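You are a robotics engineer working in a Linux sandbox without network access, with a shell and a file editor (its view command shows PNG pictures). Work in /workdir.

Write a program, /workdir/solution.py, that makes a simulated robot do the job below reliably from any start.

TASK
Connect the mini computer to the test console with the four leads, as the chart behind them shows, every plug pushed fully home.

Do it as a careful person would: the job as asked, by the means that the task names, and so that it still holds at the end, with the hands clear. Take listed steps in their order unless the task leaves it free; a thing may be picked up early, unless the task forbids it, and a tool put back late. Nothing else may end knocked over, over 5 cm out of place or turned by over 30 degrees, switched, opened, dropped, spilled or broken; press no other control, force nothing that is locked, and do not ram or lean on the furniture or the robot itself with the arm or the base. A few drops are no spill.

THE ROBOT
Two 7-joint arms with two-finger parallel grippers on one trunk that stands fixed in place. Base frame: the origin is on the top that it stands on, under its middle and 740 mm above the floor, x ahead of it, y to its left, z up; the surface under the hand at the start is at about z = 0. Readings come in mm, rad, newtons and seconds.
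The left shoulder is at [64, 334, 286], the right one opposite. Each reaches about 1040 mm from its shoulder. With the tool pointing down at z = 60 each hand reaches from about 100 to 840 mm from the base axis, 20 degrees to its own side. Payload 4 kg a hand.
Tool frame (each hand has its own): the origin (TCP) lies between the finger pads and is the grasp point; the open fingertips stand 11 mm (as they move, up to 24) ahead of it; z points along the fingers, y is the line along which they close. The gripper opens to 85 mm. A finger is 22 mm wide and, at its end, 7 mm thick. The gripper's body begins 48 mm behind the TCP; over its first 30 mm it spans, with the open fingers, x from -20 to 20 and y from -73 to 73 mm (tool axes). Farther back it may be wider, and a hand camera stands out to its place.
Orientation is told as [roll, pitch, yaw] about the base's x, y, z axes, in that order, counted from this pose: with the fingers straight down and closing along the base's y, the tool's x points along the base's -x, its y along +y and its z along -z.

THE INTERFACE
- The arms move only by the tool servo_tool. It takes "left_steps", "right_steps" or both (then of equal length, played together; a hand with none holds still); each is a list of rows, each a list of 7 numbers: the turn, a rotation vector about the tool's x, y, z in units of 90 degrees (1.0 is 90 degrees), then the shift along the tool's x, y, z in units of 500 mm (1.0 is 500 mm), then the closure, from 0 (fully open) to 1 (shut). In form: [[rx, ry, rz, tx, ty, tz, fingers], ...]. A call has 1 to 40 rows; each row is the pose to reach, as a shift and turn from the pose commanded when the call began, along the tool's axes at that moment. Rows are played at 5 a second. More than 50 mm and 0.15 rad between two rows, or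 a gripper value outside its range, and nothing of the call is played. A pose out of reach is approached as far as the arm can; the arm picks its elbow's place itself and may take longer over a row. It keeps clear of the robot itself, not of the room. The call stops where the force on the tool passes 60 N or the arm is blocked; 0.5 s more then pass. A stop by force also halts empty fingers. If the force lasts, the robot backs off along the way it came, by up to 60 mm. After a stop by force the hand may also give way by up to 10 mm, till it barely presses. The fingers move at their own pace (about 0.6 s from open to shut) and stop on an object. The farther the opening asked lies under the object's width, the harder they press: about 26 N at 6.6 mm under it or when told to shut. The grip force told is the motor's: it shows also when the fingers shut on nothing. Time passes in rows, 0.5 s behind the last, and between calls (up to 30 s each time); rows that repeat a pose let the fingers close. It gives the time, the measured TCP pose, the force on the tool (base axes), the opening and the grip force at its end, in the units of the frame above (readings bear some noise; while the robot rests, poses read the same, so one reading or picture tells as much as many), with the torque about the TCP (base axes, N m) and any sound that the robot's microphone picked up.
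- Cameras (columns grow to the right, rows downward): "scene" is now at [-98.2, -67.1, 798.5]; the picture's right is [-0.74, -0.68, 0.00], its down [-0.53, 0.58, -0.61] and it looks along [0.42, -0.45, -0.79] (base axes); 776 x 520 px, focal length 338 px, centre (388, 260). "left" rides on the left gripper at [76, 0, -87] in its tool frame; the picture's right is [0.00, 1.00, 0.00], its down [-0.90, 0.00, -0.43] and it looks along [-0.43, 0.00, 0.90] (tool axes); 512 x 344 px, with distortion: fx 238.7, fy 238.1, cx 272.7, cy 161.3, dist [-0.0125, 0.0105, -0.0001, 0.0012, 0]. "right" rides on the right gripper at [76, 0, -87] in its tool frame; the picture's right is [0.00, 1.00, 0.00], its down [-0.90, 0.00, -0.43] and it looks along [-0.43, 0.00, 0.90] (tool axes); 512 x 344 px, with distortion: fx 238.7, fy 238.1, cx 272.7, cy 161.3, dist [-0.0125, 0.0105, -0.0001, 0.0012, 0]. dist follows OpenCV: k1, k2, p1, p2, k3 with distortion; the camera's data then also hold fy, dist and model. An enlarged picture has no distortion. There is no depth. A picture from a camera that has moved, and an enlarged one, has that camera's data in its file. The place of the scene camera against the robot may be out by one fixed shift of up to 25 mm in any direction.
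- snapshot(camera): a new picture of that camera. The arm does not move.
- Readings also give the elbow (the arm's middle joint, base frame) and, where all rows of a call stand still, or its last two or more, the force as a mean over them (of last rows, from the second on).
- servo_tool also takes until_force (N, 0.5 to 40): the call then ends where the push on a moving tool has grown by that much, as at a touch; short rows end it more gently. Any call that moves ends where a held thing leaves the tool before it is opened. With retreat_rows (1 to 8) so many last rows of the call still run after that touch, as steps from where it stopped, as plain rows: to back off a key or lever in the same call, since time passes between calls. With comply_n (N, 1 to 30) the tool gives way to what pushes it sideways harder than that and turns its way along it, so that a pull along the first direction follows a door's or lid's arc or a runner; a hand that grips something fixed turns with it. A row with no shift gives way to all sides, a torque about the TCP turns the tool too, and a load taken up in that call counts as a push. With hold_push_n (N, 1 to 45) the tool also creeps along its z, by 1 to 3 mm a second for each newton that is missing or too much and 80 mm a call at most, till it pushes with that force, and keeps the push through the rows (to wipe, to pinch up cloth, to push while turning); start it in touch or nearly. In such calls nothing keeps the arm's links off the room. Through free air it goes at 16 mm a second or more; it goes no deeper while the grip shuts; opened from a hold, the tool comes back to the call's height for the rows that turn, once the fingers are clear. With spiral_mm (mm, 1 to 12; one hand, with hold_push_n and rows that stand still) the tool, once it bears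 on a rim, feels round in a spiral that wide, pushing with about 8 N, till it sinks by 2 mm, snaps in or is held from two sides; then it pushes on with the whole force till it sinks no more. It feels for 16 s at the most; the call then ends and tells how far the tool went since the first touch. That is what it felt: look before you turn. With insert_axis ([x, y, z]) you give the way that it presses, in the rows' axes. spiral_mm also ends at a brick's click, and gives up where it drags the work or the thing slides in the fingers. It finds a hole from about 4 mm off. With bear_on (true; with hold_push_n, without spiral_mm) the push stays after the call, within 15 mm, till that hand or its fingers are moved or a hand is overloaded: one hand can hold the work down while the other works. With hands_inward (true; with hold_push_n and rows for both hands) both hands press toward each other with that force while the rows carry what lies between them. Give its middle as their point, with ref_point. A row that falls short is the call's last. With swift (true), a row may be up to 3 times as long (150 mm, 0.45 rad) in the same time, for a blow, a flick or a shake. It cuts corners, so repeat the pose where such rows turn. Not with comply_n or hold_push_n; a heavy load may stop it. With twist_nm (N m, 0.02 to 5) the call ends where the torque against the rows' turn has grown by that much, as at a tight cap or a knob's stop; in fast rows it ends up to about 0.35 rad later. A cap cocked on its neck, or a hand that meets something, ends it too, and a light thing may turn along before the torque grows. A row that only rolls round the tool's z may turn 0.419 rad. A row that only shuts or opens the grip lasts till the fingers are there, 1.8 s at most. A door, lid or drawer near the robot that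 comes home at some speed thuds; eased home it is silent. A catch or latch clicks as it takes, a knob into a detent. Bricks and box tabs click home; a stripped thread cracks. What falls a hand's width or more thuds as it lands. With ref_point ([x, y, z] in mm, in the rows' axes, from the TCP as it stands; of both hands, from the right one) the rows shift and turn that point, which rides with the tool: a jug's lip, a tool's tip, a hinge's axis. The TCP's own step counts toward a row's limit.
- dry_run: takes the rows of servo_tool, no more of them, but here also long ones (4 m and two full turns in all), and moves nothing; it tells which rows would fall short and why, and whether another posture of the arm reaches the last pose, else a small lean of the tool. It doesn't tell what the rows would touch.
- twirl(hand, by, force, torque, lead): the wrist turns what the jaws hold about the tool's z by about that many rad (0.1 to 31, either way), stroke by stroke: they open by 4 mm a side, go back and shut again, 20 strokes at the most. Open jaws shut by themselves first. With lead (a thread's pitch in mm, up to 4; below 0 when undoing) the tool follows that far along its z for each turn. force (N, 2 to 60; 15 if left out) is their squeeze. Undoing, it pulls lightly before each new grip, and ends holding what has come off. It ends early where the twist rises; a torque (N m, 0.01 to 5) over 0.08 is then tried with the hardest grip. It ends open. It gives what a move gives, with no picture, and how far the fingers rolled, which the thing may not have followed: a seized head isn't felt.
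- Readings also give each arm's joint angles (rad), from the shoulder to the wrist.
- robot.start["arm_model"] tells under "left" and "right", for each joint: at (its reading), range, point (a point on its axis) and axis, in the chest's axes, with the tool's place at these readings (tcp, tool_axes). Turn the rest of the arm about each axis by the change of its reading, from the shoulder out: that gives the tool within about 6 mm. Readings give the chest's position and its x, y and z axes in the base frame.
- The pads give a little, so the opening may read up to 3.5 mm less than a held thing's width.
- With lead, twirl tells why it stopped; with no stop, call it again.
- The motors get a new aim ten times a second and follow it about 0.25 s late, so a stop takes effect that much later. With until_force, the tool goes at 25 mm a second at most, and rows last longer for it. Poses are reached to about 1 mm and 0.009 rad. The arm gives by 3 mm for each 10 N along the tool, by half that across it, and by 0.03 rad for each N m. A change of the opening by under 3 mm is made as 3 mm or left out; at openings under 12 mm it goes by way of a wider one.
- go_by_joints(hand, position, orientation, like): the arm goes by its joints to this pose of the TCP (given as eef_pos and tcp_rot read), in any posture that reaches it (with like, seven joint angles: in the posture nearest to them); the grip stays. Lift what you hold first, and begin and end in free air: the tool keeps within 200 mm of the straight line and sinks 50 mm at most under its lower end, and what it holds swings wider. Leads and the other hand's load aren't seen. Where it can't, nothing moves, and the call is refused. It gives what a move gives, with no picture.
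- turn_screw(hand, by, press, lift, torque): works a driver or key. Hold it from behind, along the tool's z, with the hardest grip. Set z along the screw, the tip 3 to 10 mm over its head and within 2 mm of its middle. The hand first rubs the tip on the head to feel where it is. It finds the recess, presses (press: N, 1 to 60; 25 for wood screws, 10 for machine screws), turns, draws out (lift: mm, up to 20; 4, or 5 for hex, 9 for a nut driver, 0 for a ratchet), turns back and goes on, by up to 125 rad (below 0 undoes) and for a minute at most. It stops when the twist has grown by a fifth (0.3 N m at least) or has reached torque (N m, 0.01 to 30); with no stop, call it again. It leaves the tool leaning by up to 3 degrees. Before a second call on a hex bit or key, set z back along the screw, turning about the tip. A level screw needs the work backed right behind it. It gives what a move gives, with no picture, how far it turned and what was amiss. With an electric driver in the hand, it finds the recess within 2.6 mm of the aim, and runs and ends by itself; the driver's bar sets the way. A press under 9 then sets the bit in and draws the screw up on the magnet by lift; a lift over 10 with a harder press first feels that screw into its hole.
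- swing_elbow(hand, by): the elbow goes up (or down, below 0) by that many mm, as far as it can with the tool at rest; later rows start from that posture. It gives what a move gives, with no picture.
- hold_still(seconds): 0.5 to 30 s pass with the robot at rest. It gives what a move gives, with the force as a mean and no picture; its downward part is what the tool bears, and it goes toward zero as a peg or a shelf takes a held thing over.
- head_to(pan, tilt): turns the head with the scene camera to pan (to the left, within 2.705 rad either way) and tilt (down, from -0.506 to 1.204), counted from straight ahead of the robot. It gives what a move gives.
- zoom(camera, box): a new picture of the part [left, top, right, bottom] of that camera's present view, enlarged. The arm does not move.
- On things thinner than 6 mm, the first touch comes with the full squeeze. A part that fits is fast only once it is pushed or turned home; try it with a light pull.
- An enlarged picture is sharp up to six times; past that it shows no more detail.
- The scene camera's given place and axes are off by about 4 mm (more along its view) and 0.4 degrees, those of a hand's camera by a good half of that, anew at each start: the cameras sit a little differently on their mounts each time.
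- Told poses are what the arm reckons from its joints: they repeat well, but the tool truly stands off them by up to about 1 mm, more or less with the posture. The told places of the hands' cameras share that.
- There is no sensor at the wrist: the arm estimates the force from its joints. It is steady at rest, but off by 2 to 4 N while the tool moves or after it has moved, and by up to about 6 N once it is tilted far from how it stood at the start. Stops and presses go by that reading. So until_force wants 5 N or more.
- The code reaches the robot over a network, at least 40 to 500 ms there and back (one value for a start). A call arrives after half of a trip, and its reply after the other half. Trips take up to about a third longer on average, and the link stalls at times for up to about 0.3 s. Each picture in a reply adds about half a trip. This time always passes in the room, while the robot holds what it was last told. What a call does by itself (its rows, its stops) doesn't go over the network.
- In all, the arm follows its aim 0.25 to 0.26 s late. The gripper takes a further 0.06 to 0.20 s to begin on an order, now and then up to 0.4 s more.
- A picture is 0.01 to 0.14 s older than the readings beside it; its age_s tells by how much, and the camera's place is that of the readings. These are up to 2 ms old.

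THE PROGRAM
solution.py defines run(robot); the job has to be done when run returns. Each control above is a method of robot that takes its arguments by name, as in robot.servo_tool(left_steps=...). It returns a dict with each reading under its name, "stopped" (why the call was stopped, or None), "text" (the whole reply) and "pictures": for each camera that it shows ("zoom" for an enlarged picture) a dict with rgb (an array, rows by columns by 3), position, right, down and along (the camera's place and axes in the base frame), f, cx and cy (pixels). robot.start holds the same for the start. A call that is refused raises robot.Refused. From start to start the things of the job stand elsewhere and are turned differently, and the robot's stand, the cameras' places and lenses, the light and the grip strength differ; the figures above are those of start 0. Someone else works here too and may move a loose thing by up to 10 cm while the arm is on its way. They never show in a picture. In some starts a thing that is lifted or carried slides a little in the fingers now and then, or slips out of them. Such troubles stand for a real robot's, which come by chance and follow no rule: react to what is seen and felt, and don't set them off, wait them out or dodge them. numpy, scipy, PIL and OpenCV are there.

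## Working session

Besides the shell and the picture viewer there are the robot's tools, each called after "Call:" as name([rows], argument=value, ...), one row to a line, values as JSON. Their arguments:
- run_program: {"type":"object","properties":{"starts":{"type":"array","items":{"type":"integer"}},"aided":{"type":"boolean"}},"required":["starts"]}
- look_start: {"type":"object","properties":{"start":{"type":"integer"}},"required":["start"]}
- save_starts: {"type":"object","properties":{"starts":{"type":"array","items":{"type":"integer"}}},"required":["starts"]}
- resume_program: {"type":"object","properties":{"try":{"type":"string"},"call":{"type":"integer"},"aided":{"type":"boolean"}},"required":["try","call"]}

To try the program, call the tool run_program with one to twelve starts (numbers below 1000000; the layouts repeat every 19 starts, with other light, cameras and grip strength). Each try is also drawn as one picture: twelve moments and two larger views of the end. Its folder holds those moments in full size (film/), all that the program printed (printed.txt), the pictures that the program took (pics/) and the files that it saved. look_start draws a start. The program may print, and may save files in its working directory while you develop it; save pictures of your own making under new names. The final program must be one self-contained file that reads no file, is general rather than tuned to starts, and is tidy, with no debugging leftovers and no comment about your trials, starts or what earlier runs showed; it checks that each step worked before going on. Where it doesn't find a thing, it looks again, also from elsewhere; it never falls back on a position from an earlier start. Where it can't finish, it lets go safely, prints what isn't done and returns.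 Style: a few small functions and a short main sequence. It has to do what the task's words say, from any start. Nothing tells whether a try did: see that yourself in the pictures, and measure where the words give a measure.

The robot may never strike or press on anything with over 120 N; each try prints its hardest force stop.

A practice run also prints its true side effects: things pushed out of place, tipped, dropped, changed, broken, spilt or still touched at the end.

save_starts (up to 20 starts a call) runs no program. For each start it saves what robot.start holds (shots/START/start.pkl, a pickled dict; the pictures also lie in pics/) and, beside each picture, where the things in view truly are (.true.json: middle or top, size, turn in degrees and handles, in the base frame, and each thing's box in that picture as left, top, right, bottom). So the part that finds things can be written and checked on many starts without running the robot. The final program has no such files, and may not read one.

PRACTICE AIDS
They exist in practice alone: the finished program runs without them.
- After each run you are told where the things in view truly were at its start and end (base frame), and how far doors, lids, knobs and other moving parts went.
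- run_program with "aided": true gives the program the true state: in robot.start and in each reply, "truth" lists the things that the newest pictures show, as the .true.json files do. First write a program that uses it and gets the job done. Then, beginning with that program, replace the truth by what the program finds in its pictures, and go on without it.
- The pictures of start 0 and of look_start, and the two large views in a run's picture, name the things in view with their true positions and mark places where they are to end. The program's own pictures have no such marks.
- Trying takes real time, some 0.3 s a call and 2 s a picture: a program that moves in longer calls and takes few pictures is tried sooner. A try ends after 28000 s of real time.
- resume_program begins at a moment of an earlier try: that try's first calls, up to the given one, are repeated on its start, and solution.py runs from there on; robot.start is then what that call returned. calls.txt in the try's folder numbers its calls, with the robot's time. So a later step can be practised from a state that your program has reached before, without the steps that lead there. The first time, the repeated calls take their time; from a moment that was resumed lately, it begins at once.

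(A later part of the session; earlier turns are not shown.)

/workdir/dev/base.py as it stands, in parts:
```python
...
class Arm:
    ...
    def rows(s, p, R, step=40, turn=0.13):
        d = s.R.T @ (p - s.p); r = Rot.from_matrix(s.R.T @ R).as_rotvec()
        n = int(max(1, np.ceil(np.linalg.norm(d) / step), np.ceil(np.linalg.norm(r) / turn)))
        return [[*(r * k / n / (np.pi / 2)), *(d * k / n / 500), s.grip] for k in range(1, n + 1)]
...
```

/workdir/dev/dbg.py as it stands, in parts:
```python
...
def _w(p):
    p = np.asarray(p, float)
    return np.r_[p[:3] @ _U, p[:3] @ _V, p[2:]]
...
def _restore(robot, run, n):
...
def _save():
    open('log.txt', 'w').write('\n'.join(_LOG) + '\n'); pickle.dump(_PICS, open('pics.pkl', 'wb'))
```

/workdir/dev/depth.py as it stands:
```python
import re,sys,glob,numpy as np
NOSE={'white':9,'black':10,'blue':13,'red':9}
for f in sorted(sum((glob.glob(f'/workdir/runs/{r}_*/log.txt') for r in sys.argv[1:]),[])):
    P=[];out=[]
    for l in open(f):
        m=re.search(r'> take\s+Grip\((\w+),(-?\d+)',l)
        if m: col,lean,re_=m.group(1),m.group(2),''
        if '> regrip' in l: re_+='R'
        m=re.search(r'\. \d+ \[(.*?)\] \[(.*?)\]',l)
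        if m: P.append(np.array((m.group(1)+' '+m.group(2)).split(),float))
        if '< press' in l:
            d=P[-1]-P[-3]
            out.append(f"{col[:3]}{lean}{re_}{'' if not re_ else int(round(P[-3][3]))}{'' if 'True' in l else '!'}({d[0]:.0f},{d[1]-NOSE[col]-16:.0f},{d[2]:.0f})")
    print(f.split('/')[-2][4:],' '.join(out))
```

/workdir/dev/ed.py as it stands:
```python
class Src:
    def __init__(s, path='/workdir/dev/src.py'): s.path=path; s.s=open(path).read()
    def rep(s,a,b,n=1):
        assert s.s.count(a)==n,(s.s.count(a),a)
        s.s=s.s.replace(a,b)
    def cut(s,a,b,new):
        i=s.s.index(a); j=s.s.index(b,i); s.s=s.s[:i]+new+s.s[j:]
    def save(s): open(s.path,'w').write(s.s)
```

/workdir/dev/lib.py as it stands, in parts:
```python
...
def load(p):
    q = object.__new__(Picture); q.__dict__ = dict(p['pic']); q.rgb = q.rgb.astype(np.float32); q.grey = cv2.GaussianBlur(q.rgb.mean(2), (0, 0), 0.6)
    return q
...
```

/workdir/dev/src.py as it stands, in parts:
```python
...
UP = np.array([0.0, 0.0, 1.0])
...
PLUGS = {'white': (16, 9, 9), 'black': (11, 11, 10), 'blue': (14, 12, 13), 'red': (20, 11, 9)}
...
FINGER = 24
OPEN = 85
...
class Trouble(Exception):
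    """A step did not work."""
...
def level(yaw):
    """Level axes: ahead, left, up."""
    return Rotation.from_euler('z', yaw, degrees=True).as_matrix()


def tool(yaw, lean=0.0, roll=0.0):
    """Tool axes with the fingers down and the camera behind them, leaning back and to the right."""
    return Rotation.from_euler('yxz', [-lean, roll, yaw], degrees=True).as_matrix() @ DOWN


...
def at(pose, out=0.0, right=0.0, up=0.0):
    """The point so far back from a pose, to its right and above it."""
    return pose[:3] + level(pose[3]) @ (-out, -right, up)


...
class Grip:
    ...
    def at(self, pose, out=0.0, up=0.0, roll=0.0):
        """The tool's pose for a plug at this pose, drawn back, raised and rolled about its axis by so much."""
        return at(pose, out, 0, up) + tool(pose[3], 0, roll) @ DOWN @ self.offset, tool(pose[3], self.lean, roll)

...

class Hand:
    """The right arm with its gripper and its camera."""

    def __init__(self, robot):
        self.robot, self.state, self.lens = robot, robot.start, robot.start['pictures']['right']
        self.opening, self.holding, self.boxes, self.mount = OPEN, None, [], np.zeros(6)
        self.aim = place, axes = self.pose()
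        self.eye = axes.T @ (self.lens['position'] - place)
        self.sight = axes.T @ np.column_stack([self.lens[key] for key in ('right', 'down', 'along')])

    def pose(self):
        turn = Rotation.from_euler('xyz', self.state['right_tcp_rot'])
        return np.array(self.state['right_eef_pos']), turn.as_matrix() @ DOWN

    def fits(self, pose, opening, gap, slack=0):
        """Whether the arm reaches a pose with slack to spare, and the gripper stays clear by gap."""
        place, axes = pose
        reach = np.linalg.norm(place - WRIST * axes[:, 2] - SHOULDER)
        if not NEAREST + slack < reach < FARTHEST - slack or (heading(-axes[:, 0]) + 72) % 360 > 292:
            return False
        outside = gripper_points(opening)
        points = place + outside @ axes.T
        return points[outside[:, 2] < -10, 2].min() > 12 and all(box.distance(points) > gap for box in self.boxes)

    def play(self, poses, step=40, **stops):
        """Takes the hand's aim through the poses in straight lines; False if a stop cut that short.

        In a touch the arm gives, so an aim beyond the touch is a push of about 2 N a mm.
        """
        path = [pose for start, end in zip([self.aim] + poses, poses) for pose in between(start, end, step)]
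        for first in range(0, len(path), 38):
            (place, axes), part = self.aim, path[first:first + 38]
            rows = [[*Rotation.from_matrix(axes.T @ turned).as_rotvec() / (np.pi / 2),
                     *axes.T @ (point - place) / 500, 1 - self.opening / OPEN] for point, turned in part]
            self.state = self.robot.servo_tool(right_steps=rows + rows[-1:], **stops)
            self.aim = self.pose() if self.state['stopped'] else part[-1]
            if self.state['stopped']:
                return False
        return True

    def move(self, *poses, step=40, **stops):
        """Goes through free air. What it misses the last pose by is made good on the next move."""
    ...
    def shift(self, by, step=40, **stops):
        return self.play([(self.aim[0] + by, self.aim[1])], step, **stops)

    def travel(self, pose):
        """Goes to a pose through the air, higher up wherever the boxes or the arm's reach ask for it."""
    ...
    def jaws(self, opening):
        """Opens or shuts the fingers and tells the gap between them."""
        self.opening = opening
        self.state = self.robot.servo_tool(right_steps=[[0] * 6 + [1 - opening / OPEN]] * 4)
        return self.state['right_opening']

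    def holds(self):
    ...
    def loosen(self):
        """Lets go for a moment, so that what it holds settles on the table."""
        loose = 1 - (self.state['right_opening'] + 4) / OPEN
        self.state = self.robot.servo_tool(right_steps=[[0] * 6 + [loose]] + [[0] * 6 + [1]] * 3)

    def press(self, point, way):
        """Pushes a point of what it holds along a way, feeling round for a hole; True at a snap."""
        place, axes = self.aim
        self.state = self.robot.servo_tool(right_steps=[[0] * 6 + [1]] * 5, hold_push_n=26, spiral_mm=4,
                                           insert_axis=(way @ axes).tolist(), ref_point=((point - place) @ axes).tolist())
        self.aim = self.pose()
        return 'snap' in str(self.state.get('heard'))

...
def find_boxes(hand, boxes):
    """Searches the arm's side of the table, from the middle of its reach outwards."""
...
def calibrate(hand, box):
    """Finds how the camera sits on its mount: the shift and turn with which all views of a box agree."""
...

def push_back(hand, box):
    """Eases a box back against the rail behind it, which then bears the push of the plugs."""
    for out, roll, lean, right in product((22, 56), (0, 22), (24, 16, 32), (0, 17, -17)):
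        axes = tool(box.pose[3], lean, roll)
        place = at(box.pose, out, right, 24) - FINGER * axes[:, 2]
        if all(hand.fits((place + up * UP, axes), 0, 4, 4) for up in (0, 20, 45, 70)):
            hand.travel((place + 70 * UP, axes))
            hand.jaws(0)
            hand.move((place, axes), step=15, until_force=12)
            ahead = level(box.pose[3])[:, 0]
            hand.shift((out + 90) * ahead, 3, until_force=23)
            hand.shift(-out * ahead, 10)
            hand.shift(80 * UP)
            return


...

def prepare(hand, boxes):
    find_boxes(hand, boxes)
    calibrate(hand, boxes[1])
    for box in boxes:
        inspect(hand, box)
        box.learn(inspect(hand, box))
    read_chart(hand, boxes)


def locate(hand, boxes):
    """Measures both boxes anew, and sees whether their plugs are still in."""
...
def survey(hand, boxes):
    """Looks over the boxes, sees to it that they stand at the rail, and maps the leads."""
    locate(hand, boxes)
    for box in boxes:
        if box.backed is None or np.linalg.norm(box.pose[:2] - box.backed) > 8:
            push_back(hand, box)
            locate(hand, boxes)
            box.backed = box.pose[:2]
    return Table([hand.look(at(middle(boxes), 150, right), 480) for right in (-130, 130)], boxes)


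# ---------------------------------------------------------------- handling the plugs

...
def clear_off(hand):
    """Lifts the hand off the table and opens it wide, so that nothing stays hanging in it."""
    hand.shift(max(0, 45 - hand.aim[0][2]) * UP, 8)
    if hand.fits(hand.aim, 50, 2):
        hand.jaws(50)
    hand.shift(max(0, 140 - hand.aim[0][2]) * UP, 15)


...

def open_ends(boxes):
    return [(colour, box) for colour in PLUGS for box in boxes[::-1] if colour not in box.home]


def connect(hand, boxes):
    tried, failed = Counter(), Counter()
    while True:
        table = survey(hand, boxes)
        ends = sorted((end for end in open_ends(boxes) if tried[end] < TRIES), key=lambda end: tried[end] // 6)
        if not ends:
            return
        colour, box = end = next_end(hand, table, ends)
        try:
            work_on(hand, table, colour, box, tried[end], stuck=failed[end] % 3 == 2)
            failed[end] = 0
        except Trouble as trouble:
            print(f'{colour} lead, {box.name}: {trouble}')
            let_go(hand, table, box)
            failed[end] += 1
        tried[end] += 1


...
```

```bash
cd /workdir && python3 dev/depth.py 020 021; cat runs/024_start67/printed.txt; python3 - <<'E'
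import json,glob
f=sorted(glob.glob('/workdir/shots/7/pics/*scene*.true.json'))
print(f)
if f:
    d=json.load(open(f[0]))
    for t in (d if isinstance(d,list) else d.get('things',d)): print(str(t)[:200])
E
```

```text
start38 whi24(0,5,3) whi20R2(-5,22,0) bla14(0,3,2) bla20R-12!(-2,12,2) bla20RR-12(-5,12,1) blu22(-0,2,2) blu24R12(1,7,1) red14(0,3,2) red28R-8!(1,-8,1) red28RR-8!(0,-5,2) red32R-8!(1,-6,2) red32RR-8!(1,-6,1) red30R-8!(1,-8,1) red30RR-8!(1,-9,1) red-4(1,4,0)
start42 whi24(2,7,4) whi14(-0,-0,1) bla14(-5,5,1) bla16R-14!(3,4,-0) bla16RR-14!(2,5,1) bla-18(-2,3,2) blu22(-0,0,2) blu16(1,1,2) red14(-1,0,2) red18R-8(-0,5,1)
start45 whi24(11,18,1) whi14(-0,-1,-0) bla14(0,-2,2) bla26R-14(0,4,3) blu22(0,-1,1) blu16(-1,-1,1) red14(-0,-1,1) red18R-8(1,3,1)
start50 whi24(1,4,2) whi14(-0,-0,1) bla14(0,1,1) bla22R-14!(2,7,2) bla22RR-14!(3,6,3) bla-16(-1,1,1) blu22(-0,1,2) blu16(0,1,1) red14(-0,1,1) red18R-8(-1,6,2)
start57 whi24(-0,4,1) whi20R2(-2,20,1) bla14(-2,1,2) bla20(-4,6,2) blu22(-0,2,2) blu24R14(0,2,2) red14(0,1,1) red28R-8(-0,3,0)
start61 whi24(2,7,2) whi14(1,-0,1) bla14(-2,7,2) bla16(2,1,1) blu22(0,1,2) blu16(1,-0,1) red14(1,1,1) red16R-10(1,4,0)
start62 whi24(6,24,1) whi14(5,17,2) bla14(-5,7,2) bla14(-6,13,2) blu22(-0,1,1) blu14(-0,3,0) red14(-0,2,1) red14(0,4,0)
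start66 bla14(-0,4,2) whi24(6,2,1) whi14(1,-0,2) bla16!(4,-3,2) bla16R14(4,1,0) blu22(3,-1,2) blu14(1,0,1) red14(2,-1,2) red14(1,1,1)
start69 whi24(0,5,2) whi14(-1,-1,1) bla14(-1,2,3) bla20(1,-0,1) blu22(-1,1,3) blu16(-1,-0,2) red14(-1,2,2) red16R-8(-1,1,-0)
start71 whi24(8,14,2) whi14(-0,1,2) bla14(-0,6,2) bla18(0,0,1) blu22(2,1,2) blu14(1,0,2) red14(2,0,2) red14(0,1,-0)
All four leads are plugged in.
calls 270 sim 517.8 cpu 29 blocked 1 regrips 1 rakes 0 tows 0 unwinds 0
['/workdir/shots/7/pics/000_scene.true.json']
{'name': 'black power lead', 'centre': [319.0, -529.0, 3.0], 'corners': [[208.0, -429.0, 6.0], [425.0, -636.0, 6.0], [425.0, -636.0, 6.0], [208.0, -429.0, 6.0]], 'top_z': 6.0, 'box': [336, 239, 356, 3
{'name': 'black plug', 'centre': [189.0, -410.0, 6.0], 'size': [11.0, 11.0, 38.0], 'yaw': 46.0, 'tilt': 90, 'foot_top_z': [0.0, 11.0]}
{'name': 'black plug', 'centre': [444.0, -655.0, 6.0], 'size': [11.0, 11.0, 38.0], 'yaw': -134.0, 'tilt': 90, 'foot_top_z': [0.0, 11.0], 'box': [334, 228, 339, 239]}
{'name': 'red video lead', 'centre': [250.0, -597.0, 3.0], 'corners': [[139.0, -497.0, 6.0], [358.0, -702.0, 6.0], [358.0, -702.0, 6.0], [139.0, -497.0, 6.0]], 'top_z': 6.0}
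{'name': 'red plug', 'centre': [377.0, -720.0, 6.0], 'size': [20.0, 11.0, 37.0], 'yaw': -133.0, 'tilt': 90, 'foot_top_z': [0.0, 11.0]}
{'name': 'white usb lead', 'centre': [358.0, -468.0, 3.0], 'corners': [[453.0, -583.0, 5.0], [453.0, -583.0, 5.0], [257.0, -357.0, 5.0], [257.0, -357.0, 5.0]], 'top_z': 5.0, 'box': [314, 246, 329, 333
{'name': 'white plug', 'centre': [239.0, -337.0, 5.0], 'size': [16.0, 9.0, 37.0], 'yaw': 41.0, 'tilt': 90, 'foot_top_z': [0.0, 9.0], 'box': [322, 333, 329, 352]}
{'name': 'white plug', 'centre': [471.0, -603.0, 5.0], 'size': [16.0, 9.0, 37.0], 'yaw': -139.0, 'tilt': 90, 'foot_top_z': [0.0, 9.0], 'box': [316, 235, 322, 247]}
{'name': 'blue network lead', 'centre': [270.0, -548.0, 3.0], 'corners': [[164.0, -442.0, 6.0], [370.0, -659.0, 6.0], [370.0, -659.0, 6.0], [164.0, -442.0, 6.0]], 'top_z': 6.0, 'box': [355, 257, 371, 
{'name': 'blue plug', 'centre': [390.0, -680.0, 6.0], 'size': [14.0, 12.0, 41.0], 'yaw': -136.0, 'tilt': 90, 'foot_top_z': [0.0, 12.0]}
{'name': 'teal staff t-shirt', 'centre': [350.0, -51.0, 56.0], 'corners': [[218.0, -47.0, 36.0], [346.0, -184.0, 7.0], [445.0, -23.0, 6.0], [327.0, 55.0, 65.0]], 'top_z': 155.0, 'own_corners': [[269.0
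{'name': 'white washing tub', 'centre': [350.0, -50.0, 40.0], 'size': [204.0, 274.0, 80.0], 'yaw': -45.0, 'tilt': 0, 'foot_top_z': [0.0, 80.0], 'box': [89, 351, 267, 502]}
{'name': 'test console', 'centre': [518.0, -474.0, 56.0], 'size': [188.0, 130.0, 112.0], 'yaw': -50.0, 'tilt': 0, 'foot_top_z': [0.0, 112.0], 'box': [240, 210, 301, 286]}
{'name': 'mini computer', 'centre': [378.0, -314.0, 30.0], 'size': [188.0, 130.0, 60.0], 'yaw': -45.0, 'tilt': 0, 'foot_top_z': [0.0, 60.0], 'box': [242, 279, 305, 362]}
```

```bash
cd /workdir && cat dev/x2.py | head -30; cat dev/build.sh; sed -n 38,44p runs/024_start65/calls.txt | cut -c1-200; grep -h 'stopped in row' runs/024_start65/log.txt | head -2; python3 - <<'E'
import json,glob
d=json.load(open('/workdir/shots/7/pics/000_scene.true.json'))
for t in (d if isinstance(d,list) else d.get('things',d))[14:]: print(str(t)[:220])
E
```

```text
def run(robot):
    robot, hand, boxes = _restore(robot, '021_start61', 269)
    def go(like):
        q = np.array(hand.state['right_joint angles'])
        try:
            hand.state = robot.go_by_joints(hand='right', position=list(hand.state['right_eef_pos']), orientation=list(hand.state['right_tcp_rot']), like=list(like(q)))
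            print(np.degrees(like(q)).round(), '->', np.degrees(hand.state['right_joint angles']).round(), hand.state['time_s'])
        except robot.Refused as e: print('refused', e)
    try:
        print(np.degrees(hand.state['right_joint angles']).round())
        go(lambda q: np.array(PLAIN_POSTURE))
        go(lambda q: np.r_[q[0] - q[2], 0.1, 0, q[3:]])
        go(lambda q: np.r_[q[0] - np.pi, -q[1], q[2] - np.pi, q[3:]] if q[2] > 1.5 else q)
        go(lambda q: np.array(PLAIN_POSTURE))
    finally:
        _save()
#!/bin/sh
cd /workdir; cat dev/src.py dev/dbg.py $1 > solution.py; python3 -c "import solution"
38 51.0 s servo_tool
39 51.1 s zoom
40 51.3 s zoom
41 54.1 s servo_tool
42 56.4 s servo_tool
43 60.0 s servo_tool
44 62.8 s servo_tool
[33 42s]    . 39 [498.4 -38.2  46. ] [23.5 22.3 44.8] F [-1.8 -4.2 -0.5] op 0.0 15.1 q [ -69   47  -41    3 -109] {'stopped': 'stopped in row 9 (right hand): the force on the tool changed', 'stopped in row 9 (right hand)': 'the force on the tool changed by as much as was asked; the c'}
[44 63s]    . 39 [696.9 -53.5  46.8] [23.4 -0.1 41.6] F [-2.7 -2.1 -2.1] op 0.0 20.5 q [ -69   47  -40   12 -108] {'stopped': 'stopped in row 11 (right hand): the force on the tool change', 'stopped in row 11 (right hand)': 'the force on the tool changed by as much as was asked; the c'}
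```

```bash
cd /workdir && cat > dev/x3.py <<'E'

def run(robot):
    robot, hand, boxes = _restore(robot, '024_start65', 40)
    try:
        box = boxes[1]
        for force in (30, 38):
            axes = tool(box.pose[3], 24, 0)
            place = at(box.pose, 22, 0, 24) - FINGER * axes[:, 2]
            hand.travel((place + 70 * UP, axes))
            hand.jaws(0)
            hand.move((place, axes), step=15, until_force=12)
            ahead = level(box.pose[3])[:, 0]
            hand.shift((22 + 90) * ahead, 3, until_force=force)
            print(force, _w(hand.pose()[0]), hand.state['text'][:300])
            hand.shift(-22 * ahead, 10)
            hand.shift(80 * UP)
            locate(hand, boxes)
            print([_w(b.pose) for b in boxes])
    finally:
        _save()
E
sh dev/build.sh dev/x3.py
```

```text
(no output)
```

Call:
resume_program(try="024_start65", call=40)

```text
start 65: the program ran to its end; ended at 93 s after 22 calls; force stops 0; side effects: none; picture: runs/025_start65/film.png
truly, at the start (base frame, mm): black power lead middle [284.0, -540.0, 3.0]; black plug middle [148.0, -427.0, 6.0], turned 49.0 degrees; black plug middle [416.0, -658.0, 6.0], turned -131.0 degrees; red video lead middle [244.0, -614.0, 3.0]; red plug middle [110.0, -500.0, 6.0], turned 49.0 degrees; red plug middle [374.0, -734.0, 6.0], turned -131.0 degrees; white usb lead middle [354.0, -459.0, 3.0]; white plug middle [218.0, -347.0, 5.0], turned 49.0 degrees; white plug middle [485.0, -577.0, 5.0], turned -131.0 degrees; blue network lead middle [264.0, -569.0, 3.0]; blue plug middle [128.0, -452.0, 6.0], turned 48.0 degrees; blue plug middle [394.0, -691.0, 6.0], turned -132.0 degrees; teal staff t-shirt middle [350.0, -51.0, 56.0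], its own corners (two of the hem, then the upper outer ends) [[269.0, -96.0, 6.0], [316.0, -75.0, 5.0], [323.0, -162.0, 19.0], [337.0, -134.0, 5.0]], the middle of its top edge [374.0, -23.0, 100.0], 10% lying open; white washing tub middle [350.0, -50.0, 40.0], turned -45.0 degrees; mini computer middle [378.0, -314.0, 30.0], turned -45.0 degrees
truly, at the end (base frame, mm): black power lead middle [284.0, -540.0, 3.0]; black plug middle [148.0, -427.0, 6.0], turned 49.0 degrees; black plug middle [416.0, -658.0, 6.0], turned -131.0 degrees; red video lead middle [244.0, -614.0, 3.0]; red plug middle [110.0, -500.0, 6.0], turned 49.0 degrees; red plug middle [374.0, -734.0, 6.0], turned -131.0 degrees; white usb lead middle [354.0, -459.0, 3.0]; white plug middle [218.0, -347.0, 5.0], turned 49.0 degrees; white plug middle [485.0, -577.0, 5.0], turned -131.0 degrees; blue network lead middle [264.0, -569.0, 3.0]; blue plug middle [128.0, -452.0, 6.0], turned 48.0 degrees; blue plug middle [394.0, -691.0, 6.0], turned -132.0 degrees; teal staff t-shirt middle [350.0, -51.0, 56.0], its own corners (two of the hem, then the upper outer ends) [[269.0, -96.0, 6.0], [316.0, -75.0, 5.0], [323.0, -162.0, 19.0], [337.0, -134.0, 5.0]], the middle of its top edge [374.0, -23.0, 100.0], 10% lying open; white washing tub middle [350.0, -50.0, 40.0], turned -45.0 degrees; mini computer middle [378.0, -313.0, 30.0], turned -45.0 degrees; test console middle [528.0, -465.0, 56.0], turned -46.0 degrees
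30 [696.7 -52.1  48.1] time_s: 63.1
left_eef_pos: [452.9, -78.5, 375.4]
left_tcp_rot: [0.0, 0.0, 0.0]
left_force: [-0.7, 0.0, -0.2]
left_moment: [0.36, -0.24, 0.14]
left_opening: 85.1
left_gripper_force: 0.1
left_joint angles: [0.82, 0.665, 0.052, 0.688, -0.033, 1.791, 2.356]
left_elbow: [241.0, 144.0, 617.0]
right_eef_po
[array([489.8, -18.9,   1.1,  45. ]), array([697.8, -30.1,   1.2,  42.1])]
38 [701.  -39.9  48. ] time_s: 84.7
left_eef_pos: [453.2, -78.0, 375.0]
left_tcp_rot: [0.0, 0.0, 0.0]
left_force: [0.3, 0.4, 0.1]
left_moment: [0.03, -0.11, -0.03]
left_opening: 85.1
left_gripper_force: 0.0
left_joint angles: [0.82, 0.665, 0.052, 0.689, -0.033, 1.789, 2.356]
left_elbow: [241.0, 144.0, 617.0]
right_eef_pos
[array([489.8, -18.7,   1.3,  45. ]), array([702.3, -20. ,   1.3,  44. ])]
```

```bash
cd /workdir && cp dev/src.py dev/src_v2.py && python3 - <<'E'
import sys; sys.path.insert(0,'dev')
from ed import Src
s=Src()
s.rep("hand.shift((out + 90) * ahead, 3, until_force=23)","hand.shift((out + 90) * ahead, 3, until_force=38)")
s.rep('''    def fits(self, pose, opening, gap, slack=0):''','''    def servo(self, rows, **options):
        try:
            self.state = self.robot.servo_tool(right_steps=rows, **options)
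        except self.robot.Refused as refusal:
            raise Trouble(f'a move was refused ({refusal})') from refusal

    def fits(self, pose, opening, gap, slack=0):''')
s.rep("self.state = self.robot.servo_tool(right_steps=rows + rows[-1:], **stops)","self.servo(rows + rows[-1:], **stops)")
s.rep('''        """Opens or shuts the fingers and tells the gap between them."""
        self.opening = opening
        self.state = self.robot.servo_tool(right_steps=[[0] * 6 + [1 - opening / OPEN]] * 4)
        return self.state['right_opening']
''','''        self.opening = opening
        self.servo([resting(opening)] * 4)
''')
s.rep('''        loose = 1 - (self.state['right_opening'] + 4) / OPEN
        self.state = self.robot.servo_tool(right_steps=[[0] * 6 + [loose]] + [[0] * 6 + [1]] * 3)
''','''        self.servo([resting(self.state['right_opening'] + 4)] + [resting(0)] * 3)
''')
s.rep('''        self.state = self.robot.servo_tool(right_steps=[[0] * 6 + [1]] * 5, hold_push_n=26, spiral_mm=4,
                                           insert_axis=(way @ axes).tolist(), ref_point=((point - place) @ axes).tolist())
''','''        self.servo([resting(0)] * 5, hold_push_n=26, spiral_mm=4,
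                   insert_axis=(way @ axes).tolist(), ref_point=((point - place) @ axes).tolist())
''')
s.rep('''class Hand:
    """The right arm''','''def resting(opening):
    """A row in which only the fingers move."""
    return [0] * 6 + [1 - opening / OPEN]


class Hand:
    """The right arm''')
s.rep('''def prepare(hand, boxes):
    find_boxes(hand, boxes)
    calibrate(hand, boxes[1])
''','''def prepare(hand, boxes):
    """Finds the boxes, trues the camera on them, and learns their faces and the chart."""
    find_boxes(hand, boxes)
    calibrate(hand, boxes[1])
    find_boxes(hand, boxes)
''')
s.rep('''            push_back(hand, box)
            locate(hand, boxes)
            box.backed = box.pose[:2]
''','''            box.backed = box.pose[:2]
            push_back(hand, box)
            locate(hand, boxes)
            box.backed = box.pose[:2]
''')
s.cut('def open_ends(boxes):','def connect(hand','''def open_ends(boxes):
    return [(colour, box) for colour in PLUGS for box in boxes[::-1] if colour not in box.home]


def persist(step, hand, boxes):
    """Does a step of the empty hand, up to three times if it does not work."""
    for _ in range(3):
        try:
            return step(hand, boxes)
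        except Trouble as trouble:
            print(f'{step.__name__}: {trouble}')
            clear_off(hand)
    raise Trouble(f'could not {step.__name__}')


''')
s.rep("        table = survey(hand, boxes)\n","        table = persist(survey, hand, boxes)\n")
s.rep("        prepare(hand, boxes)\n        connect","        persist(prepare, hand, boxes)\n        connect")
s.save()
E
grep -n 'jaws(' dev/src.py | grep -v 'hand.jaws\|def jaws'; grep -n '= hand.jaws\|hand.jaws.*[<>]' dev/src.py; awk 'length>120{print FILENAME": "FNR": "length}' dev/src.py; python3 -m pyflakes dev/src.py 2>&1 | head; sh dev/build.sh
```

```text
dev/src.py: 935: 123
python3.13: No module named pyflakes
```

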